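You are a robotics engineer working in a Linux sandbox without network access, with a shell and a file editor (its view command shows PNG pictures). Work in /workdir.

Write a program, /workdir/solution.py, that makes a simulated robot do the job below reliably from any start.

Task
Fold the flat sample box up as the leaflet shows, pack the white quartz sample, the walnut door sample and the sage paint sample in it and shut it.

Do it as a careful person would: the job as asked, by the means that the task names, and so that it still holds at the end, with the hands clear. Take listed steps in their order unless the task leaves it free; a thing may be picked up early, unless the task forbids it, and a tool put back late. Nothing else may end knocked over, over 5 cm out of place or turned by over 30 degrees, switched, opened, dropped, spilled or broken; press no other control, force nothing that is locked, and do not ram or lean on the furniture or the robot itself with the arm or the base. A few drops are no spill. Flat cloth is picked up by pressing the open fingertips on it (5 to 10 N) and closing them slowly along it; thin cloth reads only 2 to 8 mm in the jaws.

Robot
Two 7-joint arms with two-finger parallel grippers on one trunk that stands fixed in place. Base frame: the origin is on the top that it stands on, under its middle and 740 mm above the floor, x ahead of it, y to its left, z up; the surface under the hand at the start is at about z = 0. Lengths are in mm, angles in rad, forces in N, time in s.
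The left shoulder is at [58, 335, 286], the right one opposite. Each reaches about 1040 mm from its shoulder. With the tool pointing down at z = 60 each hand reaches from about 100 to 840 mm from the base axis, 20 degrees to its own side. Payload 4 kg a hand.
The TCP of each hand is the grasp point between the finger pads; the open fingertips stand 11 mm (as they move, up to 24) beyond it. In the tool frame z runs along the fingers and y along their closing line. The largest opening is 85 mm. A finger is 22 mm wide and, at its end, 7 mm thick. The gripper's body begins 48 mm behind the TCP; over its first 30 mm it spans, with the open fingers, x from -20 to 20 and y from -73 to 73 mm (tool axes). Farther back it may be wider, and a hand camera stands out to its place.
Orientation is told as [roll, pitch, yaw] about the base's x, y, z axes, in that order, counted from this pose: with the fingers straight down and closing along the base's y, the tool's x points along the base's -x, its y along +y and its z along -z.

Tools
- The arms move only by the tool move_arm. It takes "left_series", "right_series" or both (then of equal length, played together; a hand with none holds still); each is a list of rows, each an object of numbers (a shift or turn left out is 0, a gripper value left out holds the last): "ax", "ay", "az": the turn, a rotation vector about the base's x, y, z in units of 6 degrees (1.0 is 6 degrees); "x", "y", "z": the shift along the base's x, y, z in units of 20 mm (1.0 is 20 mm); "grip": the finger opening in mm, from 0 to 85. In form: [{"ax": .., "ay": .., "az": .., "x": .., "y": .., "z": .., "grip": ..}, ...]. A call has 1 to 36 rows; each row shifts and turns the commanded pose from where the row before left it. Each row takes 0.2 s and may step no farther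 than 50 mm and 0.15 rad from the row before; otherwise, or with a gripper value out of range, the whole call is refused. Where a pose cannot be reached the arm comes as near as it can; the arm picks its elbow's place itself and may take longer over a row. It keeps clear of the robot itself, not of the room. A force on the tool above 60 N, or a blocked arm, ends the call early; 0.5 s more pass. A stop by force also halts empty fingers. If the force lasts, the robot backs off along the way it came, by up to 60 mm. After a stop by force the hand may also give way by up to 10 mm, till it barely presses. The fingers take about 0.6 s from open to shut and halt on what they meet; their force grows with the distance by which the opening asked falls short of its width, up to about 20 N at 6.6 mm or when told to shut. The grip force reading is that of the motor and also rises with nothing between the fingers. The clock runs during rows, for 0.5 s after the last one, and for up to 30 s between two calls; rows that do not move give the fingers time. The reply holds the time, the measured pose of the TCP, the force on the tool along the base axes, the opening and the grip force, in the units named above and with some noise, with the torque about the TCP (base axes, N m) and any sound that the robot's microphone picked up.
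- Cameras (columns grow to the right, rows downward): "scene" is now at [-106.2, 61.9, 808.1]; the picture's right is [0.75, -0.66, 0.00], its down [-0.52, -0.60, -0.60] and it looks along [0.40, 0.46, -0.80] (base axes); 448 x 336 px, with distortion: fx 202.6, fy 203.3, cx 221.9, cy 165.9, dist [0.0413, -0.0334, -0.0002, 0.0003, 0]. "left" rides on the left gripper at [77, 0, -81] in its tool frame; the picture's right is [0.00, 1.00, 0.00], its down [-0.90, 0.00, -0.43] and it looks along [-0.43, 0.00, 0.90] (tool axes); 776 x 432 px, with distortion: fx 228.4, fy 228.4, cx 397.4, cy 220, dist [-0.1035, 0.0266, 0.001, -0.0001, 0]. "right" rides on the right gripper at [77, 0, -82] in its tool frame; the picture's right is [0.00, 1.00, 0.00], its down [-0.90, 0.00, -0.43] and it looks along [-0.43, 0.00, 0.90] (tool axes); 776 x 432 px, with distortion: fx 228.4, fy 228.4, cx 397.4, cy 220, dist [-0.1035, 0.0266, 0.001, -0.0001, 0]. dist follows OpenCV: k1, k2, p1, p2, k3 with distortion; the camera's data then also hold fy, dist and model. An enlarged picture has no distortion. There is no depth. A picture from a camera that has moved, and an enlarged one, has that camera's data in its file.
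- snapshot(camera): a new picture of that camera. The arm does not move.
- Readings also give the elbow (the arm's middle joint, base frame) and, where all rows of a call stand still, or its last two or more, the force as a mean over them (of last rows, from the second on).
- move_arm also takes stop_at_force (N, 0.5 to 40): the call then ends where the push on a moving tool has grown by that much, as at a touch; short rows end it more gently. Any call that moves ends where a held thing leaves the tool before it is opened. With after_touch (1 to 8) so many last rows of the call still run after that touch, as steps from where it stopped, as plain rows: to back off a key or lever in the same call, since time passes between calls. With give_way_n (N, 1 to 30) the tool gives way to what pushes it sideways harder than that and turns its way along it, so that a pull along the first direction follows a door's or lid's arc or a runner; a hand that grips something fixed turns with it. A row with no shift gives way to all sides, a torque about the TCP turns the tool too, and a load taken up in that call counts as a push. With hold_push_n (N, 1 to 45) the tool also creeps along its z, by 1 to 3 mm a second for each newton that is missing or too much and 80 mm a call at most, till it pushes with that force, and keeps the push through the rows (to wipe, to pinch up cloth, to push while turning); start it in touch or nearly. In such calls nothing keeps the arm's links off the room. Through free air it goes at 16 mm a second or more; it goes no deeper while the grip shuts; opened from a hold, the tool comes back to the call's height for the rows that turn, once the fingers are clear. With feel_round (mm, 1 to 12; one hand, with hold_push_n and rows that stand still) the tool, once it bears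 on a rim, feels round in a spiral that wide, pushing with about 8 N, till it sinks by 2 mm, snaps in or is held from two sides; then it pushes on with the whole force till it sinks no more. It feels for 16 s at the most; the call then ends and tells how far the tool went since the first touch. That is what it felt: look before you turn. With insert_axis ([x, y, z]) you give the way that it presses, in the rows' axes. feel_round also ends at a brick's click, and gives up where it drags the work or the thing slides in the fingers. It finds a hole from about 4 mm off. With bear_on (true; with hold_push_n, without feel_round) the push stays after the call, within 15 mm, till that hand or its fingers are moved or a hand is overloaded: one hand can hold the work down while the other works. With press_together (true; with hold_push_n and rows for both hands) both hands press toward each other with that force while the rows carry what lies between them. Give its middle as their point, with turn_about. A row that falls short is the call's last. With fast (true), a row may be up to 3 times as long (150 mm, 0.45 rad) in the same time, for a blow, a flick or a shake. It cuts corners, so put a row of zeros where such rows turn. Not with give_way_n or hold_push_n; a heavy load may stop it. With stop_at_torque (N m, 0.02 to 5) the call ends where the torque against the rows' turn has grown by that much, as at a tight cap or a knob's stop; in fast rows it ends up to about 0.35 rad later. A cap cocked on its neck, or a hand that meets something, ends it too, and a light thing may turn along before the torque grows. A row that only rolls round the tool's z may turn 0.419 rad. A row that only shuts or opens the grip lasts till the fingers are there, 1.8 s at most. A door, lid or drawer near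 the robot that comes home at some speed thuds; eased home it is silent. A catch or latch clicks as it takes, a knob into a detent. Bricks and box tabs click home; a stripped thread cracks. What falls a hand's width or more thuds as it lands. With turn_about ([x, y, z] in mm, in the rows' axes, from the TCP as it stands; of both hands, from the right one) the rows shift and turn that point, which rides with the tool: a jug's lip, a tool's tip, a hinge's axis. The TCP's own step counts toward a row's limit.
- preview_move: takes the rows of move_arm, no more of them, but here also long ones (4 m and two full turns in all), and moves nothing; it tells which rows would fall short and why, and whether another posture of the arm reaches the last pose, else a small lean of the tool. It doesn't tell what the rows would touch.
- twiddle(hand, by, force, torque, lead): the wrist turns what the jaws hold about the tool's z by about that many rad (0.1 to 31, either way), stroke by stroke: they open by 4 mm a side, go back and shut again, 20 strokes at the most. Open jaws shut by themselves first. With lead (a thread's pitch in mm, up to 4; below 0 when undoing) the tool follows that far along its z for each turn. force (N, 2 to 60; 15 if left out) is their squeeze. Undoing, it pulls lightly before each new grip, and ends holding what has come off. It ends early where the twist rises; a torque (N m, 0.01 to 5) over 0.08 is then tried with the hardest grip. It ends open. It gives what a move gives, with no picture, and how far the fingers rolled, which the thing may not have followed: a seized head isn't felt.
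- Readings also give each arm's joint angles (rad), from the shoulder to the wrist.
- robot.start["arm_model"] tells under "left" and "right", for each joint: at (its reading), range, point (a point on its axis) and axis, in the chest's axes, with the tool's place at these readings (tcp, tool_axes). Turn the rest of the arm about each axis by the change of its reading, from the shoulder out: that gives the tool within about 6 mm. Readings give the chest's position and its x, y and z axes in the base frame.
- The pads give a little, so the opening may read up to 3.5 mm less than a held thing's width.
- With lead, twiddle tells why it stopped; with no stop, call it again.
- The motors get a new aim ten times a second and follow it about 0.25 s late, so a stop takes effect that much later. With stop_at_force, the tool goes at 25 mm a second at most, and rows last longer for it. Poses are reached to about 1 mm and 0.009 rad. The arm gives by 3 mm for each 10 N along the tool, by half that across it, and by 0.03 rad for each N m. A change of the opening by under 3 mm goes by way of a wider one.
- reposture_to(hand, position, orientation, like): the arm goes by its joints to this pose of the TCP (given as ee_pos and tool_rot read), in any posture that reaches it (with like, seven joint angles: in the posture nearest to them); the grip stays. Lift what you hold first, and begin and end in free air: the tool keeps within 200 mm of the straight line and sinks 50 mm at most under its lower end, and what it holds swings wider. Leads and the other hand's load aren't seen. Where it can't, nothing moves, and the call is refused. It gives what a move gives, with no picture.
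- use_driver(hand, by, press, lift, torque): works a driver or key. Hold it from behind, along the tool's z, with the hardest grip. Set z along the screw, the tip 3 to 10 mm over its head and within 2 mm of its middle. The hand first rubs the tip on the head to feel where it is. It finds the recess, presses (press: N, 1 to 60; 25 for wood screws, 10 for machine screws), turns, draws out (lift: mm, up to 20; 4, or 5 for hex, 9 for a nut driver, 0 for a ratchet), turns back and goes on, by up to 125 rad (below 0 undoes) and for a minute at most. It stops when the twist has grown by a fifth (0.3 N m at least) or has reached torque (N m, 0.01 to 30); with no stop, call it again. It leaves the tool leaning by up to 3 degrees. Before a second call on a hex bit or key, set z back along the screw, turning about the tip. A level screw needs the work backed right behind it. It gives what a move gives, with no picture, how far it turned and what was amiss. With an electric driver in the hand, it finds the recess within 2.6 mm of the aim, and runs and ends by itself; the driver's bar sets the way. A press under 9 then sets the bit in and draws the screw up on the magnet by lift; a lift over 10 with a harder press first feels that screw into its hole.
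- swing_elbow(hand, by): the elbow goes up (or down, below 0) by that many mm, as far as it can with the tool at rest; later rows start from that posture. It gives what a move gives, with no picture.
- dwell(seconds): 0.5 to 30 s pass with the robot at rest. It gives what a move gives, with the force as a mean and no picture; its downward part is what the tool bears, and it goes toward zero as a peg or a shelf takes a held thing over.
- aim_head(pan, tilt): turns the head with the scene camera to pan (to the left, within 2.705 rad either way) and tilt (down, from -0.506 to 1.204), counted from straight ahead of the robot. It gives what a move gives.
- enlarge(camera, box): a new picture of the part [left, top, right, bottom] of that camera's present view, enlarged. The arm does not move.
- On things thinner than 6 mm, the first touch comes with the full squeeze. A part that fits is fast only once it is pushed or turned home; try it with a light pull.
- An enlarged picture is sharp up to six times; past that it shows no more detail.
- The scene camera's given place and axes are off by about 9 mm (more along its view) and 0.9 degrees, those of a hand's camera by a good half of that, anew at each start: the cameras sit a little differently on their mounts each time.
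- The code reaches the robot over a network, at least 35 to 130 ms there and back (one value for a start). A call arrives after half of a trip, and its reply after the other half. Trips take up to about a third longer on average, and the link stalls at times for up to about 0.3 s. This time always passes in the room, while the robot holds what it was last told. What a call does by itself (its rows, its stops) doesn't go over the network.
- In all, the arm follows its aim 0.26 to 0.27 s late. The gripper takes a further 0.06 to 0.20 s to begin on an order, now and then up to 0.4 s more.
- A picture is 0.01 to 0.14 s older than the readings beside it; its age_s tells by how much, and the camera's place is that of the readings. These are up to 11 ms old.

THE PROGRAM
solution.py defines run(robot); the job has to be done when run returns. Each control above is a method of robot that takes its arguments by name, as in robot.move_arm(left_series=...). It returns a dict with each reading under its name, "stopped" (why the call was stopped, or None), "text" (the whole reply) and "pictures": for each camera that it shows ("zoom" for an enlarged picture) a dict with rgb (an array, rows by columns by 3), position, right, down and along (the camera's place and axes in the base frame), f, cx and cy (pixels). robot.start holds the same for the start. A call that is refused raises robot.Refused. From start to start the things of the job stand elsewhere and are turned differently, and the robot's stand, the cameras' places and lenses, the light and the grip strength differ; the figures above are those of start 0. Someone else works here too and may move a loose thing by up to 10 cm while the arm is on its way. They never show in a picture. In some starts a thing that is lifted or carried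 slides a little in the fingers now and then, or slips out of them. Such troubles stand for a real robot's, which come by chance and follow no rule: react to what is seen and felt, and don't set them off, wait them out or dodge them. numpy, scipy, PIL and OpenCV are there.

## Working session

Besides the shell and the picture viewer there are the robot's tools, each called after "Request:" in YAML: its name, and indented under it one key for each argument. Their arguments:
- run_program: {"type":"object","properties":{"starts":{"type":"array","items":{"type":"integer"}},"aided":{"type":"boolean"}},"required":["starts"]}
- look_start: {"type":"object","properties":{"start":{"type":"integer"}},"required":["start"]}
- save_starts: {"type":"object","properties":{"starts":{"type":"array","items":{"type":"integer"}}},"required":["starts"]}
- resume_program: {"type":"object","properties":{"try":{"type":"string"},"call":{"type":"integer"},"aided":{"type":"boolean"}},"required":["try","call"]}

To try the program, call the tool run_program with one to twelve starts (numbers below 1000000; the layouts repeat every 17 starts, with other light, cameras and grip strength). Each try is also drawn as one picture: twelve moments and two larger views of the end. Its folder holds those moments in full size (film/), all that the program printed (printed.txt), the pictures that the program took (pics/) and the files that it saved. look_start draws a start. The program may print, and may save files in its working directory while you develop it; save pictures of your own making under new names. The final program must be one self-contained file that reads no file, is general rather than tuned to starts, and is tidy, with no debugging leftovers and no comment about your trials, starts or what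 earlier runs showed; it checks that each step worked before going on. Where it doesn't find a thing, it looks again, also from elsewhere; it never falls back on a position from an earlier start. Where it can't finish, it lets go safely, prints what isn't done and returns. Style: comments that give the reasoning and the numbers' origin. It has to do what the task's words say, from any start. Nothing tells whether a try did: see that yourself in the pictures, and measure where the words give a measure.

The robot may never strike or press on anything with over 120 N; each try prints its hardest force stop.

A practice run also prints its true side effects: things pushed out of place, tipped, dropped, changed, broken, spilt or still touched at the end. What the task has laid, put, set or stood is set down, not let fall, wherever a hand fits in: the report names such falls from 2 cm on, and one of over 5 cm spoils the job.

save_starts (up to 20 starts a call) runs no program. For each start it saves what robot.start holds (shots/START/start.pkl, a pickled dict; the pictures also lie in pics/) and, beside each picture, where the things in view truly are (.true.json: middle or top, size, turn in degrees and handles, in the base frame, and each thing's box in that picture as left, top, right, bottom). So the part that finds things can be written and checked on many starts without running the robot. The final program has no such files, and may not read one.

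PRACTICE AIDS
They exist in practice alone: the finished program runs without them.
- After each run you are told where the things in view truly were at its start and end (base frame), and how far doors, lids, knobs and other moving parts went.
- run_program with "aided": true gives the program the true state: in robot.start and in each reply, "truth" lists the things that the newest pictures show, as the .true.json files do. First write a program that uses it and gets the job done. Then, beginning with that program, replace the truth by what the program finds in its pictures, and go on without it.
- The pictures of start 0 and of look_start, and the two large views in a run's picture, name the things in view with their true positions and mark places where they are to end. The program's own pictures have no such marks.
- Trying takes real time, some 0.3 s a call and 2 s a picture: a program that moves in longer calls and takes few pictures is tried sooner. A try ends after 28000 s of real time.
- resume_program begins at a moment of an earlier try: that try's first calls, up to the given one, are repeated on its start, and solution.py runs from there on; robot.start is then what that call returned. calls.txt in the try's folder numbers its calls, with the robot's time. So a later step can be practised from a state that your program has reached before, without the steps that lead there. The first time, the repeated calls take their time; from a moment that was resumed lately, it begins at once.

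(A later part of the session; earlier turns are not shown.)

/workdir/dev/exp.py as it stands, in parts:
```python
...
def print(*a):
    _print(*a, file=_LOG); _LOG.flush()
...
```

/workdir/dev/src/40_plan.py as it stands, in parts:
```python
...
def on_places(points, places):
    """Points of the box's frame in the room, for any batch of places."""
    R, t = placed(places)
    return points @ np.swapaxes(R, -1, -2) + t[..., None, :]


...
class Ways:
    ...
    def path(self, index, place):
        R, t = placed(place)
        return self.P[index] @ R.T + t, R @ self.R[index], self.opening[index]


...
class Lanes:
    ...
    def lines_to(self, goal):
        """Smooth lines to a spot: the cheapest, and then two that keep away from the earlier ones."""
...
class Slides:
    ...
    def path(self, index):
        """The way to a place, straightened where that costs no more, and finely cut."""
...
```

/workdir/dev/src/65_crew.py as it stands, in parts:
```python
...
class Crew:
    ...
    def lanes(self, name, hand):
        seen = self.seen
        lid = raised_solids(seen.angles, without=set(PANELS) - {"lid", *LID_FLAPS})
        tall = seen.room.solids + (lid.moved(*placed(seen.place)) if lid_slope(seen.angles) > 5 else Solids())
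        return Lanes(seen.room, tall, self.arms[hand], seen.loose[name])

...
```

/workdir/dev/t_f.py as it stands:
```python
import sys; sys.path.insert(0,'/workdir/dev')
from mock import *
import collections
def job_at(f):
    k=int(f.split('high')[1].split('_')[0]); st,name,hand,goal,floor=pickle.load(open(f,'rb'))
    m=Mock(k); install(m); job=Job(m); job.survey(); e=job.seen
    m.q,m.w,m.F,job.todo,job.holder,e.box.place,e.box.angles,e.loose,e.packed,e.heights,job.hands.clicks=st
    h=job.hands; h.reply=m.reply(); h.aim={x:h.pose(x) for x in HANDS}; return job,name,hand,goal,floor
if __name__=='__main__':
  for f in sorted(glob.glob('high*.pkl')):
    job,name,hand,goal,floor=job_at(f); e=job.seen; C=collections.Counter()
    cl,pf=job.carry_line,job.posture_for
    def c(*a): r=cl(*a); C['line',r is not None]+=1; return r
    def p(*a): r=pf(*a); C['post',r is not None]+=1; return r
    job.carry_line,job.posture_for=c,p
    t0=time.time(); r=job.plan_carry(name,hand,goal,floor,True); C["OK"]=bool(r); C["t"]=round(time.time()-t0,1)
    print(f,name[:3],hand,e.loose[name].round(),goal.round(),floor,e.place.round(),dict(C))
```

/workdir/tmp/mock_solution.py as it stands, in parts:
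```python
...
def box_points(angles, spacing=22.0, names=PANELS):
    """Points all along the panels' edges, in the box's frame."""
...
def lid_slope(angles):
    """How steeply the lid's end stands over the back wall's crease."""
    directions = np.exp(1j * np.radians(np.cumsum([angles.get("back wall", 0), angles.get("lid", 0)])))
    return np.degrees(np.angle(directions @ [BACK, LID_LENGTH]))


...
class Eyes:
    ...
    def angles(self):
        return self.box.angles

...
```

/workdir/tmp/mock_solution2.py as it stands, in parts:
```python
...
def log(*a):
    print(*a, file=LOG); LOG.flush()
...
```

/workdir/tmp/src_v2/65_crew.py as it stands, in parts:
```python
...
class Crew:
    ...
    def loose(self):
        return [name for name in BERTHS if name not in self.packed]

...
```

```bash
cd /workdir; cat dev/src/70_job.py; cat dev/watch.py
```

```text
# --------------------------------------------------------------------------- the job

CREASE_FORCE = 25.0
SEAT_FORCE = 30.0
LIFT_ANGLE = 50.0  # lifted this far, a panel stays up by 20 degrees


class Job(Crew):
    def __init__(self, robot):
        super().__init__(robot)
        self.todo = list(STEPS)
        self.tried = []  # the ways in which the present step has been tried
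        self.shunned = []  # places of the box in which it was out of reach

    def stroke(self, hand, poses, **options):
        """Moves through poses given in the box's frame."""
        self.hands.must_move(hand, *self.in_room(poses), **options)

    # ---- folding

    def lift_edge(self, name, hand, choice):
        """Gets a panel that lies flat off the table, by friction on its edge; tells how far it rose.

        The fingertips find the table and then the edge, press toward the crease and rise. The
        arm bends by a centimetre under that push, so each move is set by the force that it feels.
        """
        hands, edge = self.hands, lifting_stroke(name, *choice)
        length, force, turned = panel_length(name), edge_force(name), placed(self.seen.place)[0]
        out = turned @ edge.out
        self.stroke(hand, edge.poses([(length + 18, HOVER), (length + 18, 12)]), step=30.0)
        if not hands.shift(hand, -18 * UP, step=3.0, stop_at_force=3.0):
            raise Trouble("the fingertips did not find the table")
        hands.shift(hand, -7 * out, step=9.0)
        if not hands.shift(hand, -30 * out, step=3.0, stop_at_force=min(6.0, 0.7 * force)):
            return 0.0
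        self.note("edge", hand)
        start = to = hands.pose(hand)[0]
        stride, wanted, risen, second = max(9.0, length / 11), -force * out + UP, 0.0, edge.opening
        for _ in range(16):
            aim = hands.aim[hand][0]
            by = to - hands.pose(hand)[0] + hands.give(hand) @ (wanted + hands.force(hand))
            hands.must_move(hand, [aim + by / 2] + [aim + by] * 3)
            self.note("lift", hand)
            if second and (hands.pose(hand)[0] - start)[2] > 12:
                start, second = start + self.change_fingers(hand, edge, choice[1]), False
                force *= 0.7
                self.note("changed", hand)
            at, felt = hands.pose(hand)[0], hands.force(hand)
            height, inward = (at - start)[2], (start - at) @ out
            if height < 4 and inward > 12 or hands.force(self.holder)[2] < 10:
                raise Trouble("the box slides away under the holding hand")
            angle = np.arcsin(np.clip(height / length, 0, 0.9))
            radial = np.cos(angle) * out + np.sin(angle) * UP
            push = felt @ radial
            if height > 4 and (push < min(2, force / 4) or inward > 0.5 * length):
                break
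            risen = np.degrees(angle)
            if risen > LIFT_ANGLE:
                break
            ahead = angle + (stride if height > 4 else 4 if push > 0.75 * force else 0) / length
            to = at + length * (np.cos(ahead) * out + np.sin(ahead) * UP - radial)
            wanted = -force * radial + (push * radial - felt if height > 4 else 2 * UP)
        hands.must_move(hand, [at + 3 * radial, start + 16 * out + (height + 4) * UP], step=12.0)
        self.note("released", hand)
        return risen

    def change_fingers(self, hand, edge, lean):
        """Passes a lifted edge from the finger in front to the other; tells how the TCP shifted.

        The first finger has only its corner on the edge, which slips off as the long flap bows.
        The second is put a centimetre lower before it comes forward, so its side takes the edge.
        """
        turned, sign = placed(self.seen.place)[0], int(np.sign(lean))
        P, R = [self.hands.aim[hand][0]], [self.hands.aim[hand][1]]
        first, second = edge.corners[::sign] @ edge.R
        for corner, swing in ((first, turn(turned @ turn(UP, STRIDE_YAW * sign) @ edge.out, lean)),
                              (first, turn(UP, -STRIDE_YAW * sign)), (second, turn(UP, -3 * sign))):
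            P.append(P[-1] + (np.eye(3) - swing) @ R[-1] @ corner)
            R.append(swing @ R[-1])
        self.hands.must_move(hand, P[1:] + P[-1:] * 2, np.array(R[1:] + R[-1:] * 2), angle=0.05)
        return P[-1] - P[0]

    def fold_flat_panel(self, name, hand, choice):
        edge = EdgeStroke(name, *choice)
        length = panel_length(name)
        points = push_points(length, DEEPEST[kind_of(name)])
        # Leaning against the push to come, the holding hand adds its friction to the table's.
        self.hold_down(0.22 * self.hands.force(self.holder)[2] * placed(self.seen.place)[0] @ edge.out)
        # From 35 degrees a panel springs back to 14, and from there on it can be pushed up.
        if (self.seen.angles.get(name, 0) < 14
                and not any(self.lift_edge(name, hand, choice) > 35 + 9 * (name in ROLL) for _ in range(2))):
            raise Trouble("its edge slips off the fingertips")
        self.stroke(hand, edge.poses([(points[0][0], 12), points[0]]), step=15.0)
        self.stroke(hand, edge.poses(points), step=7.0)
        self.note("deepest", hand)
        if name == "lid flap":
            self.hands.wait(hand, 24)
            self.note("creased", hand)
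        elif name not in ROLL:
            self.hands.bear_down(hand, CREASE_FORCE, 24)
            self.note("creased", hand)
        x, z = points[-1]
        self.stroke(hand, edge.poses([(x + 12, z + 30), (x + 30, HOVER + 30)] if x < 0 else
                                     [(length, z - 15), (length + 10, HOVER + 10)]), step=20.0)

    def fold_ear(self, name, hand, choice):
        angles = self.seen.angles
        sweep = np.linspace(angles.get(name, 0) - 22, DEEPEST["ear"], 14)
        P, R, opening = ear_path(name, angles, sweep, *choice)
        self.stroke(hand, (P[:2], R[:2], opening[:2]), step=20.0)
        self.stroke(hand, (P[2:-1], R[2:-1], opening[2:-1]), step=12.0, stop_at_force=14.0)
        self.hands.wait(hand, 24)
        self.note("deepest", hand)
        P, R, opening = ear_path(name, angles, [120, 90], *choice)
        self.stroke(hand, (P[1:], R[1:], opening[1:]), step=20.0)

    def stand_side(self, name, hand, choice):
        P, R, opening = self.in_room(stand_path(name, *choice))
        self.hands.must_move(hand, P[:2], R[:2], 0, step=25.0)
        self.hands.must_move(hand, P[2], step=8.0)
        self.note("pushed", hand)
        self.hands.must_move(hand, P[3:], step=20.0)

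    def pinch_and_lift(self, hand, poses, back):
        """The jaws come down, shut, lift, wait for the crease to set, and leave by the last poses."""
        hands = self.hands
        P, R, opening = self.in_room(poses)
        hands.work(hand, P[:2], R[:2], opening[:2], step=20.0)
        hands.work(hand, P[2:3], R[2:3], opening[2:3])
        hands.wait(hand, 2)
        self.note("pinched", hand)
        hands.work(hand, P[3:-back], R[3:-back], opening[3:-back], step=10.0)
        hands.wait(hand, 20)
        self.note("raised", hand)
        hands.work(hand, P[-back:], R[-back:], opening[-back:], step=14.0)

    def lift_lid(self, name, hand, choice):
        self.pinch_and_lift(hand, lift_path(*choice), 2)

    def roll_front(self, name, hand, choice):
        hands = self.hands
        P, R, opening = self.in_room(jaw_poses(name, roll_lines(self.seen.angles), *choice))
        hands.work(hand, P[:2], R[:2], opening[:2], step=20.0)
        hands.work(hand, P[2:-3], R[2:-3], opening[2:-3], step=8.0, angle=0.07)
        self.note("rolled", hand)
        for _ in range(3):
            hands.work(hand, P[-3:-2], R[-3:-2], opening[-3:-2], step=8.0, angle=0.07)
            hands.settle(hand, P[-3])
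            self.note("settled", hand)
            hands.work(hand, P[-2:-1] + (hands.aim[hand][0] - P[-3]) * UP, R[-2:-1], opening[-2:-1], step=4.0)
            hands.set_grip(hand, 0)
            hands.wait(hand, 12)
            self.note("squeezed", hand)
            shut = hands.width(hand) < 13
            hands.set_grip(hand, 26)
            if shut:
                break
        hands.work(hand, P[-1:], R[-1:], opening[-1:], step=20.0)

    def seat_tabs(self, name, hand, choice):
        hands = self.hands
        P, R, _ = self.in_room(seat_path(*choice))
        hands.must_move(hand, [P[0], P[1] + 8 * UP], R[0], 0, step=20.0)
        hands.move(hand, P[1] - 3 * UP, step=3.0, stop_at_force=4.0)
        hands.bear_down(hand, SEAT_FORCE, 15)
        self.note("seated", hand)
        hands.must_move(hand, P[0], step=15.0)

    def stand_lid(self, name, hand, choice):
        edge = EdgeStroke(name, *choice)
        rise, back = upright_points(lid_slope(self.seen.angles))
        self.stroke(hand, edge.poses(rise[:2]), step=25.0)
        self.stroke(hand, edge.poses(rise[2:]), step=14.0)
        self.hands.wait(hand, 25)
        self.note("held", hand)
        self.stroke(hand, edge.poses(back), step=25.0)

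    def shut_lid(self, name, hand, choice):
        hands = self.hands

        def poses(lines):
            return self.in_room(jaw_poses("back wall", lines, *choice))

        lines = shut_lines(lid_slope(self.seen.angles))
        hands.work(hand, *poses(lines[:2]), step=25.0)
        for k in range(2, len(lines), 3):
            hands.work(hand, *poses(lines[k:k + 3]), step=14.0)
            self.note(f"lid {k}", hand)
            if np.linalg.norm(hands.force(hand)) > 8:
                raise Trouble("the lid is stuck")
        for slope, opening in ((TUCK_SLOPE, 65), (164, 59)):
            hands.work(hand, *poses([shut_line(slope, opening)] * 4))
            self.note(f"squeezed {opening}", hand)
            if not hands.glide(hand, *poses([shut_line(TUCKED_SLOPE, opening)]), step=2.5,
                               stop_at_force=5.0):
                break
        else:
            raise Trouble("its flap does not go in")
        self.note("lowered", hand)
        hands.glide(hand, *poses([shut_line(a, opening) for a in (175, SHUT_SLOPE)]), step=2.5,
                    stop_at_force=10.0)
        hands.wait(hand, 28)
        self.note("pressed", hand)
        hands.move(hand, hands.aim[hand][0] + np.outer([10, 90], UP), step=20.0)

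    def pack(self, name):
        """Carries a sample to its berth; by way of a handier spot if no grasp suits both ends."""
        def packed():
            goal = outside(self.seen.place, BERTHS[name])
            return any(self.carry(name, hand, goal, CARD, low)
                       for low in (True, False) for hand in self.takers(name))

        if not packed() and not self.in_box(self.seen.loose[name]):
            scores = {hand: self.ease(pack_step(name, self.seen.angles, [hand])) for hand in HANDS}
            if max(scores.values()) < FAIR_SCORE:
                raise OutOfReach("no hand reaches into the box")
            self.bring_near(name, max(scores, key=scores.get))
            if name in self.missing:
                raise Moved(f"the {name} is not where it was put")
            if not packed():
                raise OutOfReach("no hand can take it to the box")
        self.tried.append(None)

    # ---- step by step

    def coming_steps(self, count):
        """The next steps, each with the box as the one before leaves it."""
        angles, steps = self.seen.angles, []
        for kind, name in self.todo[:count]:
            steps.append(pack_step(name, angles, self.takers(name) or HANDS) if kind == "pack"
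                         else make_step(kind, name, angles))
            angles = after(kind, name, angles)
        return steps

    def ease(self, step):
        score = step.score(self.arms, self.seen.place, self.seen.room, MARGIN)
        return -np.inf if score is None else score

    def attempt(self):
        """Tries the next step once, and slides the box to a better place first if need be."""
        seen, (step,) = self.seen, self.coming_steps(1)
        stuck = any(misplacement(seen.place, place) < 25 for place in self.shunned)
        self.trace("score", self.ease(step))
        if stuck or self.todo[0][0] != "pack" and self.ease(step) < FAIR_SCORE - 8:
            if standing_walls(seen.angles):
                self.shift_box(self.coming_steps(9), self.shunned)
            elif self.todo[1][0] == "crease" and (stuck or self.ease(make_step(*self.todo[1], seen.angles)) > self.ease(step)):
                self.todo[:2] = self.todo[1::-1]  # either side may come first, and gives a hold
            (step,) = self.coming_steps(1)
        kind, name = self.todo[0]
        if kind == "pack":
            return self.pack(name)
        # A way's last choice only turns the hand round; else what has failed is tried differently.
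        step.work.cost += [8 * sum(way[:-1] == choice[:-1] for way in self.tried) for choice in step.work.choices]
        for _, _, way, *_ in step.pairs(self.arms, seen.place, seen.room.solids)[:1]:
            low = step.work.balls[way].reshape(-1, 3)
            self.clear(on_places(np.vstack([low[low[:, 2] < 45], step.points]), seen.place), seen.place)
        hand, choice = self.take_places(step)
        self.trace("way", hand, choice)
        self.tried.append(choice)
        {"crease": self.fold_flat_panel, "ear": self.fold_ear, "stand": self.stand_side,
         "roll": self.roll_front, "seat": self.seat_tabs, "lift": self.lift_lid,
         "upright": self.stand_lid, "shut": self.shut_lid}[kind](name, hand, choice)
        seen.box.angles = after(kind, name, seen.angles)
        if kind == "seat" and self.hands.clicks >= 2:  # locked, the tray is square
            seen.angles.update(dict.fromkeys(ROLL + EARS[::2] + [side + " side" for side in SIDES], 90))
            self.look(hand)
        else:
            self.look(hand, outcomes(kind, name, seen.angles))
        self.note("done", hand)

    def has_worked(self):
        """Whether the next step is done. The pictures give a fold to some 4 degrees, so one that
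        more tries do not better may be that much less each time."""
        (kind, name), seen = self.todo[0], self.seen
        if not self.tried or name in self.missing:
            return False
        if kind != "pack":
            return shortfall(kind, name, seen.angles) < 4 * (len(self.tried) - 1) * (kind != "shut")
        spot = inside(seen.place, seen.loose[name])
        spot[2] = BERTHS[name][2] + wrap(spot[2] - BERTHS[name][2], 180)
        if misplacement(spot, BERTHS[name]) > 4 + 5 * len(self.tried):
            return False
        seen.packed[name] = spot
        del seen.loose[name]
        return True

    def finish_step(self):
        """Does the next step. After a mishap it looks what has come of it, and tries again."""
        self.tried, self.shunned, self.sought = [], [], set()
        patience, trouble = 4.0, None
        while patience > 0:
            try:
                if trouble:
                    self.back_off()
                    if self.tried and self.todo[0][0] != "pack":
                        self.look(HANDS[0], outcomes(*self.todo[0], self.seen.angles))
                self.find_missing()
                if trouble and self.has_worked():
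                    return
                trouble = None
                self.attempt()
                if self.has_worked():
                    return
                self.trace("falls short")
                patience -= 1
            except Trouble as error:
                self.trace("TROUBLE", error)
                trouble = error
                patience -= 0.4 if isinstance(error, Moved) else 0.6 if isinstance(error, OutOfReach) else 1
                self.shunned += [self.seen.place.copy()] * isinstance(error, OutOfReach)
        raise trouble or Trouble("it does not stay as it should")

    def fold_and_pack(self):
        self.survey()
        rolls = 0
        while self.todo:
            self.trace("==", *self.todo[0])
            self.finish_step()
            kind, name = self.todo.pop(0)
            rolls += kind == "roll"
            if kind == "seat" and self.hands.clicks < 2:
                if rolls < 3:
                    self.todo[:0] = [("roll", name), ("seat", name)]
                else:
                    print("The front wall's two tabs were not heard to click home.")

    def lower_load(self, hand):
        """Lowers a sample till it bears on something; where nothing is there, nearer to the box."""
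        for _ in range(6):
            P = self.hands.pose(hand)[0]
            if self.hands.move(hand, P * [1, 1, 0] + 8 * UP, step=5.0, stop_at_force=4.0):
                return
            P[2] = 50
            self.hands.move(hand, [P, P + 70 * unit((self.seen.place - P) * [1, 1, 0])], step=15.0)

    def back_off(self):
        """The hands set down what they carry, open a little and rise clear of the box."""
        hands, lid_moves = self.hands, bool(self.todo) and self.todo[0][0] in ("upright", "shut")
        for hand in sorted(HANDS, key=lambda h: h == self.holder):
            hands.aim[hand] = hands.pose(hand)
            if hand == self.carrier and self.holds_sample(hand):
                self.lower_load(hand)
            if 1 < hands.width(hand) < 60:
                hands.set_grip(hand, hands.width(hand) + 12)
            P, R = hands.pose(hand)
            rise = (LID_REACH + 50 if lid_moves and hand != self.holder else HOVER) - (P + TIP * R[:, 2])[2]
            if hand == self.holder:
                self.let_go()
            elif rise > 5:
                hands.move(hand, P + rise * UP, step=15.0)
        self.carrier = None


def run(robot):
    job = Job(robot)
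    try:
        job.fold_and_pack()
        print("The box is folded, packed and shut.")
    except Trouble as trouble:
        print(f"Gave up: {trouble}. Not done: " + ", ".join(" ".join(step) for step in job.todo) + ".")
    try:
        job.back_off()
    except Trouble as trouble:
        print(f"The hands may not be clear of the box: {trouble}.")

# ---- dev only: logs the true state beside what the program believes
import time, pickle, traceback
np.set_printoptions(suppress=True, precision=1, linewidth=200)
LOG = open('log.txt', 'w')
def log(*a):
    print(*a, file=LOG); LOG.flush()
I = lambda v: ','.join(f'{int(round(x))}' for x in v)
SHORT = lambda n: ''.join(w[0] for w in n.replace('lid flap','f l a p').split()) if ' ' in n else n
TRUTH = {}; LAST = {}; NOW = [0]
def take_truth(r):
    NOW[0] = r.get('time_s', NOW[0])
    for t in r.get('truth') or []: TRUTH[t['name'].replace('flat sample box ', '')] = t
def true_place(n='flat sample box'):
    b = TRUTH[n]; return np.array([*b['centre'][:2], b['yaw']-90.*(n == 'flat sample box')])
def true_angles():
    return {n: t['now'] for n, t in TRUTH.items() if 'now' in t}
def changed():
    if 'flat sample box' not in TRUTH: return ''
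    now = {SHORT(n): f'{a:.0f}' for n, a in sorted(true_angles().items())}
    now['box'] = f"{I(true_place())}t{TRUTH['flat sample box']['tilt']}"
    now.update({n[:2].upper(): I(true_place(n)) + f"z{TRUTH[n]['centre'][2]:.0f}" for n in BERTHS if n in TRUTH})
    out = ' '.join(f'{n}={a}' for n, a in now.items() if LAST.get(n, '0') != a and (a != '-0' or n in LAST and LAST[n] not in ('0', '-0'))); LAST.update(now); return out
def note(self, tag, hand):
    if tag in ('let go', 'released'): return
    h = self.hands; R, t = placed(self.seen.place); P, rot = h.pose(hand)
    log(f"{NOW[0]:5.0f} {tag} {hand[0]} tip={I(R.T@(P+tip_reach(h.width(hand))*rot[:,2]-t))} e={I(R.T@(P-h.aim[hand][0]))} F={I(R.T@h.force(hand))} w={h.width(hand):.0f} oF={I(R.T@h.force(OTHER[hand]))}", changed())
def trace(self, *a):
    more = []; e = self.seen
    if a[0] == 'look':
        ta = true_angles()
        if 'flat sample box' in TRUTH:
            d = inside(true_place(), e.place); d[2] = wrap(d[2])
            more = ['err', d, ' '.join(f'{SHORT(n)}{e.angles.get(n, 0) - v:+.0f}' for n, v in ta.items() if abs(e.angles.get(n, 0) - v) > 3.5), changed()]
        else: more = [I(e.place), ' '.join(f'{SHORT(n)}{v:.0f}' for n, v in e.angles.items() if abs(LAST.get(n, 0) - v) > 3)]; LAST.update(e.angles)
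    if a[0] in ('sample', 'laid', 'missing', 'TROUBLE'): more = [changed()]
    if a[0] == '==': more = [f'call {CALLS[0]} cpu {time.process_time():.0f}']
    log(f'{NOW[0]:5.0f}', *[np.round(x, 1) if isinstance(x, (float, np.ndarray)) else x for x in a], *more)
    if a[0] == 'TROUBLE': note(self, 'trouble', 'left'); note(self, 'trouble', 'right')
    if a[0] in ('==', 'TROUBLE'): keep(tag=a[0], state=state_of(self))
Job.note, Job.trace = note, trace
def state_of(job):
    e = job.seen
    return dict(mounts=e.mounts, greys=e.greys, edges=e.room.edges, furniture=e.room.furniture.items, leaflet=e.leaflet.place, place=e.place, angles=e.angles, loose=e.loose, packed=e.packed, heights=e.heights,
                todo=job.todo, holder=job.holder, clicks=job.hands.clicks, grip=job.hands.grip, reply={**job.hands.reply, 'pictures': {}}, call=CALLS[0], start={**job.hands.robot.start, 'pictures': {}})
def keep(**more):
    with open('data.pkl', 'ab') as f: pickle.dump(dict(truth=dict(TRUTH), time=NOW[0], **more), f)
CALLS = [0]
def call(self, control, _inner=Hands.call, **k):
    r = _inner(self, control, **k); take_truth(r); CALLS[0] += 1
    for l in r['text'].split('\n'):
        if l.startswith('heard') or 'stopped in' in l and 'stop_at_force' not in k or 'blocked' in l or 'limit' in l: log('      HEARD', f"{NOW[0]:.0f}", l[:130])
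    return r
Hands.call = call
def view(self, camera, reply=None, _inner=Eyes.view):
    reply = reply or self.hands.call('snapshot', camera=camera); p = reply['pictures'][camera]
    keep(tag='view', camera=camera, reply={**reply, 'pictures': {camera: {**p, 'rgb': cv2.imencode('.png', p['rgb'])[1]}}}, hands={**self.hands.reply, 'pictures': {}},
         prior=self.box and dict(place=self.place, angles=self.angles, loose=self.loose, packed=self.packed, heights=self.heights))
    return _inner(self, camera, reply)
Eyes.view = view
def run(robot, _inner=run):
    take_truth(robot.start)
    try: _inner(robot)
    except Exception: log(traceback.format_exc()); raise
    robot.dwell(seconds=3)
    for c in HANDS: take_truth(robot.snapshot(camera=c))
    log('END', NOW[0], changed())
```

```bash
cd /workdir; sed -n 290,405p dev/src/65_crew.py
```

```text
        balls = (self.arms[self.holder].spheres(self.hands.joints(self.holder), 0) - t) @ R
        return (np.linalg.norm(spots - R.T @ (P + TIP * rot[:, 2] - t), axis=1).min() < 20
                and (step.hold.beside.distance(balls) - RADII)[FINGER_SPHERES:].min() > 6)

    def take_places(self, step):
        """Puts one hand on the box and the other at the start of its stroke; returns that hand
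        and the choice of its way."""
        room, place = self.obstacles(), self.seen.place
        pairs = step.pairs(self.arms, place, room)
        if self.hold_suits(step) and pairs:
            hand = OTHER[self.holder]
            best = max(step.rate_work(self.arms, h, place, room, MARGIN)[2].max(initial=-1e3)
                       for h in HANDS)
            way = self.join(step.work, step.rate_work(self.arms, hand, place, room, MARGIN), best - 14)
            if way is not None:
                self.look_at_box(hand)
                return hand, step.work.choices[way]
        self.let_go()
        postures = {}

        def posture(hand, ways, way, swivel):
            key = hand, id(ways), way, swivel
            if key not in postures and len(postures) < 40:
                postures[key] = self.posture_for(hand, ways.path(way, place), swivel, room)
            return postures.get(key)

        for _, hand, way, swivel, hold, hold_swivel in pairs:
            work = posture(hand, step.work, way, swivel)
            if not work:
                continue
            if hold is None:
                self.make_way(OTHER[hand], work[1])
                self.keep_off(OTHER[hand], on_places(step.points, place))
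                break
            press = posture(OTHER[hand], step.hold, hold, hold_swivel)
            if press and gap_between(work[1], RADII, press[1], RADII).min() > ARM_GAP / 2:
                self.go_to(OTHER[hand], press[0], 0)
                self.look_at_box(OTHER[hand])
                self.press(OTHER[hand], step.hold, hold)
                break
        else:
            raise OutOfReach("the arms cannot get at it")
        self.go_to(hand, work[0], step.work.opening[way, 0])
        self.look_at_box(hand)
        return hand, step.work.choices[way]

    def come_down(self, hand, P, R=None):
        """Goes down to a pose, ready to stop at anything that has been put in the way."""
        why = self.hands.move(hand, P, R, step=5.0, stop_at_force=6.0)
        if why and self.hands.pose(hand)[0][2] > P[2] + 5:
            raise Moved(f"the {hand} hand was stopped on its way down: {why}")

    def press(self, hand, ways, way):
        P, R, _ = ways.path(way, self.seen.place)
        self.hands.must_move(hand, P[0], R[0], step=30.0)
        self.come_down(hand, P[1] + UP)
        self.holder = hand
        self.hold_down()

    def hold_down(self, sideways=np.zeros(3)):
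        force = self.hands.bear_down(self.holder, HOLD_FORCE, 8, sideways, bear_on=True)
        self.note("bear", self.holder)
        if force < 14:
            raise Trouble("the holding hand does not bear on the box")

    # ---- sliding the box

    def shift_box(self, steps, shunned):
        """Slides the box to where the first of these steps, and more if possible, can be done."""
        self.let_go()
        seen = self.seen
        slides = Slides(seen.room, self.arms, seen.angles, seen.place, Solids(map(sample_solid, seen.loose.values())))
        for index in itertools.islice(slides.best_for(steps, shunned, self.rng), 12):
            path = rest = slides.path(index)
            for _ in range(4):
                grip = len(rest) > 1 and self.plan_grip(rest)
                rest = rest[len(grip[-1]) - 4:] if grip else rest
            self.trace("slide", path[0], path[-1], len(path), len(rest))
            if len(rest) == 1:
                break
        else:
            raise Trouble("there is no place on the table where the arms can get at it")
        self.clear(on_places(slides.points, path), path[-1])
        while len(path) > 1:
            path = path[self.slide(path, slides.points):]

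    def plan_grip(self, path):
        """The grip on a standing wall that takes the box farthest along the path, or None."""
        angles, room = self.seen.angles, self.seen.room.solids
        turned, shift = placed(path)
        raised = raised_solids(angles).moved(turned[0], shift[0])
        found = []
        for wall, hand in itertools.product(standing_walls(angles), HANDS):
            ways = jaw_ways(wall, grip_lines(wall, angles), (0, -45, 45),
                            raised_solids(angles, without=ROLL if wall in ROLL else [wall]))
            arm = self.arms[hand]
            rated = ways.rate(arm, path[0], room, raised, MARGIN)
            numbers, swivels, scores, _ = (a[spread(len(a), 24)] for a in rated)
            if not len(numbers):
                continue
            starts = np.vstack([arm.postures(*(a[0] for a in ways.path(n, path[0])[:2]), swivel)
                                for n, swivel in zip(numbers, swivels)])
            numbers, scores = np.repeat(numbers, 2), np.repeat(scores, 2)
            P = np.einsum("kij,nj->nki", turned, ways.P[numbers, -1]) + shift
            R = turned @ ways.R[numbers, -1][:, None]
            down = P[:, :1] + np.array([54.0, 36.0, 18.0])[:, None] * UP
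            q, kept = arm.follow(starts, np.concatenate([down, P], 1),
                                 np.concatenate([R[:, :1]] * 3 + [R], 1))
            free = (posture_room(arm, q, 48.0, room, working=True) > MARGIN) & kept
            passed = np.cumprod(free & (arm.joint_room(q) > JOINT_MARGIN), 1).sum(1) - 4
            for i in np.flatnonzero((passed > 0) & (arm.joint_room(starts) > JOINT_MARGIN)):
                worth = (6 * passed[i] + 40 * (passed[i] == len(path) - 1) + scores[i] / 2
                         - 4 * np.abs(starts[i] - self.hands.joints(hand)).max())
                found.append((worth, hand, ways, numbers[i], starts[i], q[i, :passed[i] + 4]))
        return max(found, key=lambda grip: grip[0])[1:] if found else None
```

```bash
cd /workdir; cat dev/mock.py | head -120; cat dev/src/30_box.py
```

```text
"""Kinematic stand-in for the robot: catches code errors and planning dead ends offline."""
import os; os.environ['OMP_NUM_THREADS']=os.environ['OPENBLAS_NUM_THREADS']='1'
import copy, pickle, json, sys, time, glob
os.chdir('/workdir/tmp')
src = open('/workdir/tmp/mock_solution.py').read()
G = {'__name__': 'solution'}; exec(compile(src, '/workdir/tmp/mock_solution.py', 'exec'), G); globals().update({k: v for k, v in G.items() if k != '__name__'})
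np.set_printoptions(suppress=True, precision=1, linewidth=200)
class Mock:
    class Refused(Exception): pass
    def __init__(s, k):
        s.start = pickle.load(open(f'/workdir/shots/{k}/start.pkl', 'rb')); s.T = {}; s.k = k
        for c in ('scene', 'left', 'right'):
            for x in json.load(open(f'/workdir/shots/{k}/pics/000_{c}.true.json'))['things']: s.T[x['name']] = x
        s.start['truth'] = list(s.T.values()); s.start.setdefault('text', '')
        s.arms = {h: Arm(s.start, h) for h in HANDS}; s.q = {h: np.array(s.start[h+'_joint angles']) for h in HANDS}
        s.w = {h: 85. for h in HANDS}; s.F = {h: np.zeros(3) for h in HANDS}; s.t = 0; s.calls = 0
    def set(s, name, a):
        n = 'flat sample box '+name; s.T[n] = {**s.T.get(n, {'name': n}), 'now': a}
    def reply(s, stopped=None):
        s.calls += 1; r = {'stopped': stopped, 'text': stopped or '', 'time_s': s.t, 'truth': list(s.T.values()), 'pictures': {}}
        for h in HANDS:
            _, _, P, R = s.arms[h].forward(s.q[h])
            r.update({h+'_ee_pos': P, h+'_tool_rot': Rotation.from_matrix(R@TOOL_DOWN).as_euler('xyz'), h+'_joint angles': s.q[h], h+'_ft_force': s.F[h], h+'_grip_width': s.w[h]})
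        return r
    def move_arm(s, left_series=None, right_series=None, **o):
        why = None
        for h, rows in [x for x in (('left', left_series), ('right', right_series)) if x[1]]:
            assert len(rows) <= 36
            _, _, P, R = s.arms[h].forward(s.q[h])
            for r in rows:
                d = 20*np.array([r.get(k, 0) for k in 'xyz']); v = np.radians(6)*np.array([r.get('a'+k, 0) for k in 'xyz'])
                assert np.linalg.norm(d) <= 50 and np.linalg.norm(v) <= 0.15 or o.get('fast'), (d, v)
                P = P+d; R = Rotation.from_rotvec(v).as_matrix()@R
                for _ in range(6): s.q[h], e = s.arms[h].step(s.q[h], P, R)
                if e > 0.004 or s.arms[h].joint_room(s.q[h]) < 0: why = 'out of reach (mock)'
                if 'grip' in r: assert 0 <= r['grip'] <= 85; s.w[h] = r['grip'] or s.held
            s.F[h] = UP*o.get('hold_push_n', 0)
        s.t += 0.2*len(left_series or right_series)+0.6
        return s.reply(why or ('touch' if 'stop_at_force' in o and (s.touch or s.held == 47 and s.w[h] == 47) else None))
    touch = False; held = 0
    def reposture_to(s, hand, position, orientation, like):
        s.t += 0.8+2.86*np.abs(np.array(like)-s.q[hand]).max(); s.q[hand] = np.array(like); return s.reply()
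    def snapshot(s, camera): return s.reply()
    def dwell(s, seconds): s.t += seconds; return s.reply()
def install(m, verbose=False):
    """Lets the mock's world follow what the program means to do."""
    out = []
    def survey(self):
        e, T = self.seen, m.T
        for t in KNOWN.get(m.k % 17, []): T.setdefault(t['name'], t)
        e.room, _, m.wall = truth_room(T); b = T['flat sample box']
        e.box = Thing(BOX_PRISMS, 'card', panel_frames, [*b['centre'][:2], b['yaw'] - 90], {})
        e.loose = {n: np.array([*T[n]['centre'][:2], T[n]['yaw']], float) for n in BERTHS}
        for h in HANDS: self.hands.shift(h, max(OVER_LEAFLET - self.hands.pose(h)[0][2], 0) * UP, step=25.0)
    def trace(self, *a):
        if verbose: print(*a)
        if a[0] == '==': out.append(f"{a[1][:2]}{m.t:.0f}"); m.state = snapshot(self)
        if a[0] == 'way': out[-1] += a[1][0]; self.hands.clicks += 2 * (self.todo[0][0] == 'seat')
        if a[0] == 'TROUBLE':
            out.append(f'!!{a[1]}')
            if sum(o.startswith('!!') for o in out) == 1: pickle.dump((snapshot(self), m.state), open(f'fail{m.k}.pkl', 'wb'))
    def snapshot(job):
        e = job.seen; return copy.deepcopy((m.q, m.w, m.F, job.todo, job.holder, e.place, e.angles, e.loose, e.packed, e.heights, job.hands.clicks))
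    def slide(self, *a):
        m.held = 3; r = inner['slide'](self, *a); m.held = 0; x, y, w = self.seen.place
        out.append(f'[{(x+y)*.707:.0f},{(x-y)*.707:.0f},{wrap(w-45):.0f}]' if m.wall < 500 else f'[{x:.0f},{y:.0f},{w:.0f}]'); return r
    def carry(self, name, hand, *a):
        m.held = 47; r = inner['carry'](self, name, hand, *a); m.held = 0
        if r: out.append(f'({name[:2]}{hand[0]}{"" if a[-1] else "^"})')
        return r
    Job.survey, Job.trace, Job.slide, Job.carry, Job.note = survey, trace, slide, carry, lambda *a: None
    Eyes.view = lambda *a: 1; Eyes.follow_box = Eyes.follow_sample = lambda *a: True; Eyes.is_gone = lambda *a: False; Eyes.head_views = lambda *a: []
    Job.lift_edge = lambda *a: 60; Job.find_missing = lambda s: s.missing.clear()
    return out
inner = dict(slide=Job.slide, carry=Job.carry)
def failed(k, before=False):
    """The job as it stood at its first failure."""
    m = Mock(k); install(m, True); job = Job(m); job.survey(); e = job.seen
    m.q, m.w, m.F, job.todo, job.holder, e.box.place, e.box.angles, e.loose, e.packed, e.heights, job.hands.clicks = pickle.load(open(f'fail{k}.pkl', 'rb'))[before]
    h = job.hands; h.reply = m.reply(); h.aim = {x: h.pose(x) for x in HANDS}; h.grip = dict(m.w); m.state = None
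    return m, job
if __name__ == '__main__':
    for k in map(int, sys.argv[1:]):
        m = Mock(k); t0 = time.time(); out = install(m); G['print'] = lambda s: out.append(s[:60])
        G['run'](m); print(k, ' '.join(out), f'calls {m.calls} cpu {time.time()-t0:.0f}', flush=True)


# --------------------------------------------------------------------------- the box

# The blank, measured in pictures of it. Its frame: origin under the middle of the floor,
# x toward the front wall, z up. The card is 3 mm thick and creases in its middle plane.
CARD = 3.0
FLOOR_X, FLOOR_Y, WALL = 96.5, 91.5, 50.0
TOP_X, INNER_X, INNER_END = 147.7, 154.4, 201.0
LID_X, FLAP_X, FLAP_END = -147.6, -330.8, -373.4
LID_Y, WING_END = 87.7, 129.6
EAR_X, EAR = 93.0, 58.5
SIDES = {"left": -1, "right": 1}


def make_panels():
    """name: parent, a point of the crease, the way from it to the free edge, the outline."""
    def mirrored(half):
        return half + [(x, -y) for x, y in reversed(half)]

    panels = {
        "floor": (None, (0, 0), (1, 0), mirrored([(-FLOOR_X, FLOOR_Y), (FLOOR_X, FLOOR_Y)])),
        "front wall": ("floor", (FLOOR_X, 0), (1, 0),
                       mirrored([(FLOOR_X, FLOOR_Y), (TOP_X, FLOOR_Y)])),
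        "wall top": ("front wall", (TOP_X, 0), (1, 0), mirrored([(TOP_X, 88), (INNER_X, 88)])),
        "inner wall": ("wall top", (INNER_X, 0), (1, 0),
                       mirrored([(INNER_X, 88), (INNER_END, 85.5)])),
        "back wall": ("floor", (-FLOOR_X, 0), (-1, 0),
                      mirrored([(LID_X, FLOOR_Y), (-FLOOR_X, FLOOR_Y)])),
        "lid": ("back wall", (LID_X, 0), (-1, 0), mirrored([(FLAP_X, LID_Y), (LID_X, LID_Y)])),
        "lid flap": ("lid", (FLAP_X, 0), (-1, 0), mirrored([(FLAP_END, 69.5), (FLAP_X, 81.5)])),
    }
    for side, s in SIDES.items():
        hinge, edge = s * FLOOR_Y, s * (FLOOR_Y + WALL)
        panels[side + " side"] = ("floor", (0, hinge), (0, s), [
            (-EAR_X, hinge), (EAR_X, hinge), (EAR_X, edge), (-EAR_X, edge)])
        for end, e in (("front", 1), ("back", -1)):
            panels[f"{side} {end} ear"] = (side + " side", (e * EAR_X, s * 116), (e, 0), [
                (e * x, s * y) for x, y in [(EAR_X, 94), (EAR_X + EAR, 94), (EAR_X + EAR, 129),
                                            (133, 140), (EAR_X, 140)]])
        panels[side + " lid wing"] = ("lid", (-265, s * LID_Y), (0, s), [
            (x, s * y) for x, y in [(-154.5, LID_Y), (-156, 97), (-170, 112.5), (-201, WING_END),
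                                    (-307, WING_END), (-324, LID_Y)]])
    return panels


PANELS = make_panels()
PANEL_NUMBER = {name: number for number, name in enumerate(PANELS)}
EARS = [name for name in PANELS if name.endswith("ear")]
WINGS = [side + " lid wing" for side in SIDES]
ROLL = ["front wall", "wall top", "inner wall"]
LID_FLAPS = ["lid flap"] + WINGS
BACK, LID_LENGTH, LID_REACH = -LID_X - FLOOR_X, LID_X - FLAP_X, -FLAP_X - FLOOR_X


def crease(name):
    """A point of a panel's crease, the way to its free edge and the axis that folds it up."""
    _, point, out, _ = PANELS[name]
    out = np.array([*out, 0.0])
    return np.array([*point, CARD / 2]), out, np.cross(out, UP)


def riding_on(name):
    """The numbers of a panel and of all that hang on it."""
    return [PANEL_NUMBER[name]] + [number for other in PANELS if PANELS[other][0] == name
                                   for number in riding_on(other)]


def outline(name, height=CARD / 2):
    return np.array([(x, y, height) for x, y in PANELS[name][3]], float)


def panel_frames(angles):
    """For each panel the rotation and shift from its flat place to its folded one."""
    frames = {"floor": (np.eye(3), np.zeros(3))}
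    for name, (parent, *_) in PANELS.items():
        if parent:
            point, _, axis = crease(name)
            R, t = frames[parent]
            fold = turn(axis, angles.get(name, 0.0))
            frames[name] = (R @ fold, t + R @ (point - fold @ point))
    return frames


def raised_solids(angles, without=()):
    """The panels that stand off the table, in the box's frame."""
    items = []
    for name, (R, t) in panel_frames(angles).items():
        flat = outline(name)
        if name not in without and (flat @ R.T + t)[:, 2].max() > 6:
            low, high = flat.min(0), flat.max(0)
            items.append(solid(R @ (low + high) / 2 + t, (high - low) / 2, R, CARD / 2))
    return Solids(items)


def standing_walls(angles):
    """The walls by which a hand could take the box."""
    walls = [side + " side" for side in SIDES if 70 < angles.get(side + " side", 0) < 120]
    return walls + ["front wall"] * int(angles.get("wall top", 0) > 75)


def box_points(angles, spacing=22.0, names=PANELS):
    """Points all along the panels' edges, in the box's frame."""
    frames, points = panel_frames(angles), []
    for name in names:
        R, t = frames[name]
        corners = outline(name) @ R.T + t
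        for a, b in zip(corners, np.roll(corners, -1, 0)):
            count = int(np.linalg.norm(b - a) / spacing) + 1
            points.append(np.linspace(a, b, count, endpoint=False))
    return np.vstack(points)
```

```bash
cd /workdir; cat dev/src/*.py dev/truthroom.py > tmp/mock_solution.py; time python3 dev/t_f.py
```

```text
high0_0.pkl whi left [404. 691.  27.] [239. 204. -21.] 3.0 [ 219.  152. -111.] {('line', False): 6, 'OK': False, 't': 0.1}
high0_1.pkl wal left [ 567.  629. -105.] [ 180.  140. -111.] 3.0 [ 219.  152. -111.] {('line', False): 6, 'OK': False, 't': 0.1}
high0_2.pkl sag left [ 725.  250. -166.] [ 240.  117. -111.] 3.0 [ 219.  152. -111.] {('line', False): 6, 'OK': False, 't': 0.1}
high1_0.pkl whi right [ 94. 168. -63.] [ 350. -600.  -63.] 0.0 [ 121. -169.   86.] {('line', True): 2, ('post', True): 1, 'OK': True, 't': 0.2}
high1_1.pkl wal right [  3. 200.  96.] [ 475. -600.   96.] 0.0 [ 121. -169.   86.] {('line', True): 6, ('post', False): 3, 'OK': False, 't': 0.4}
high1_2.pkl whi right [ 350. -600.  -63.] [278. 133. -42.] 3.0 [ 241.   91. -132.] {('line', True): 2, ('post', True): 1, 'OK': True, 't': 0.1}
high1_3.pkl wal right [ 475. -600.   96.] [ 200.   93. -132.] 3.0 [ 241.   91. -132.] {('line', True): 2, ('post', True): 1, 'OK': True, 't': 0.1}
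high1_4.pkl sag right [ 475. -750.  117.] [ 248.   51. -132.] 3.0 [ 241.   91. -132.] {('line', True): 2, ('post', True): 1, 'OK': True, 't': 0.2}
high3_0.pkl wal right [ 225. -575.  144.] [ 375.  291. -272.] 3.0 [ 342.  267. -272.] {('line', True): 3, ('line', False): 3, 'OK': False, 't': 0.1}
high3_1.pkl sag right [ 325. -650.  -93.] [ 311.  293. -272.] 3.0 [ 342.  267. -272.] {('line', True): 3, ('line', False): 3, 'OK': False, 't': 0.1}
high5_0.pkl whi left [ 450.  725. -139.] [299. 317. -30.] 3.0 [ 271.  268. -120.] {('line', False): 6, 'OK': False, 't': 0.1}
high5_1.pkl sag left [ 720.  407. -128.] [ 287.  230. -120.] 3.0 [ 271.  268. -120.] {('line', False): 6, 'OK': False, 't': 0.1}
high6_0.pkl sag left [477. 319.  21.] [ -75. -225.   21.] 0.0 [195. 233.  43.] {('line', False): 1, ('line', True): 1, ('post', True): 1, 'OK': True, 't': 0.1}
high6_1.pkl whi left [ 725.  450. -107.] [258. 224. -25.] 3.0 [ 235.  173. -115.] {('line', False): 6, 'OK': False, 't': 0.1}
high6_2.pkl wal left [ 475.  700. -173.] [-250.    0. -173.] 0.0 [ 235.  173. -115.] {('line', False): 6, 'OK': False, 't': 0.1}
high6_3.pkl wal left [-250.    0. -173.] [522. 289. -92.] 3.0 [555. 313. -92.] {('line', True): 3, ('line', False): 3, 'OK': False, 't': 0.1}
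high6_4.pkl sag left [ -75. -225.   21.] [586. 287. -92.] 3.0 [555. 313. -92.] {('line', True): 3, ('line', False): 3, 'OK': False, 't': 0.1}
high8_0.pkl sag left [547. 380.  72.] [ 125. -100.   72.] 0.0 [301. 419.  55.] {('line', True): 1, ('line', False): 1, ('post', True): 1, 'OK': True, 't': 0.1}
high8_1.pkl sag left [ 125. -100.   72.] [515. 417.  17.] 3.0 [501. 379.  17.] {('line', False): 6, 'OK': False, 't': 0.1}
real	0m3.652s
user	0m2.937s
sys	0m0.093s
```

```bash
cd /workdir; cat > dev/t_g.py <<'EOF'
import sys; sys.path.insert(0,'/workdir/dev')
from t_f import *
import cv2
ims=[]
for f in sys.argv[1:]:
    job,name,hand,goal,floor=job_at(f+'.pkl'); e=job.seen
    L=job.lanes(name,hand)
    im=np.uint8(255-np.clip(np.log(L.tolls)*40,0,200)); im=cv2.cvtColor(cv2.resize(im[::-1,::-1],None,fx=8,fy=8,interpolation=cv2.INTER_NEAREST),cv2.COLOR_GRAY2BGR)
    px=lambda p:(int(324-p[1]/25*8),int(324-p[0]/25*8))
    for p in on_places(box_points(e.angles,10),e.place): cv2.circle(im,px(p),1,(0,0,255) if p[2]>70 else (0,160,255),-1)
    for n,s in e.loose.items(): cv2.circle(im,px(s),8,(255,0,0),1)
    for lane in L.lines_to(goal):
        cv2.polylines(im,[np.array([px(p) for p in lane])],False,(0,160,0),1)
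    print(f,{k:round(v) for k,v in e.angles.items()},lid_slope(e.angles))
    ims.append(im[40:480,60:560])
cv2.imwrite('m.png',np.vstack([np.hstack(ims[i:i+3]) for i in (0,3)]))
EOF
python3 dev/t_g.py high0_0 high3_0 high5_1 high6_1 high6_3 high8_1
```

```text
high0_0 {'left side': 90, 'left front ear': 90, 'left back ear': 90, 'right side': 90, 'right front ear': 90, 'right back ear': 90, 'front wall': 90, 'wall top': 90, 'inner wall': 90, 'lid flap': 80, 'left lid wing': 98, 'right lid wing': 98, 'back wall': 36} 36.0
high3_0 {'left side': 90, 'left front ear': 90, 'left back ear': 90, 'right side': 90, 'right front ear': 90, 'right back ear': 90, 'front wall': 90, 'wall top': 90, 'inner wall': 90, 'lid flap': 80, 'left lid wing': 98, 'right lid wing': 98, 'back wall': 36} 36.0
high5_1 {'right side': 90, 'right front ear': 90, 'right back ear': 90, 'left side': 90, 'left front ear': 90, 'left back ear': 90, 'front wall': 90, 'wall top': 90, 'inner wall': 90, 'lid flap': 80, 'left lid wing': 98, 'right lid wing': 98, 'back wall': 36} 36.0
high6_1 {'left side': 90, 'left front ear': 90, 'left back ear': 90, 'right side': 90, 'right front ear': 90, 'right back ear': 90, 'front wall': 90, 'wall top': 90, 'inner wall': 90, 'lid flap': 80, 'left lid wing': 98, 'right lid wing': 98, 'back wall': 36} 36.0
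high6_3 {'left side': 90, 'left front ear': 90, 'left back ear': 90, 'right side': 90, 'right front ear': 90, 'right back ear': 90, 'front wall': 90, 'wall top': 90, 'inner wall': 90, 'lid flap': 80, 'left lid wing': 98, 'right lid wing': 98, 'back wall': 36} 36.0
high8_1 {'left side': 90, 'left front ear': 90, 'left back ear': 90, 'right side': 90, 'right front ear': 90, 'right back ear': 90, 'front wall': 90, 'wall top': 90, 'inner wall': 90, 'lid flap': 80, 'left lid wing': 98, 'right lid wing': 98, 'back wall': 36} 36.0
```

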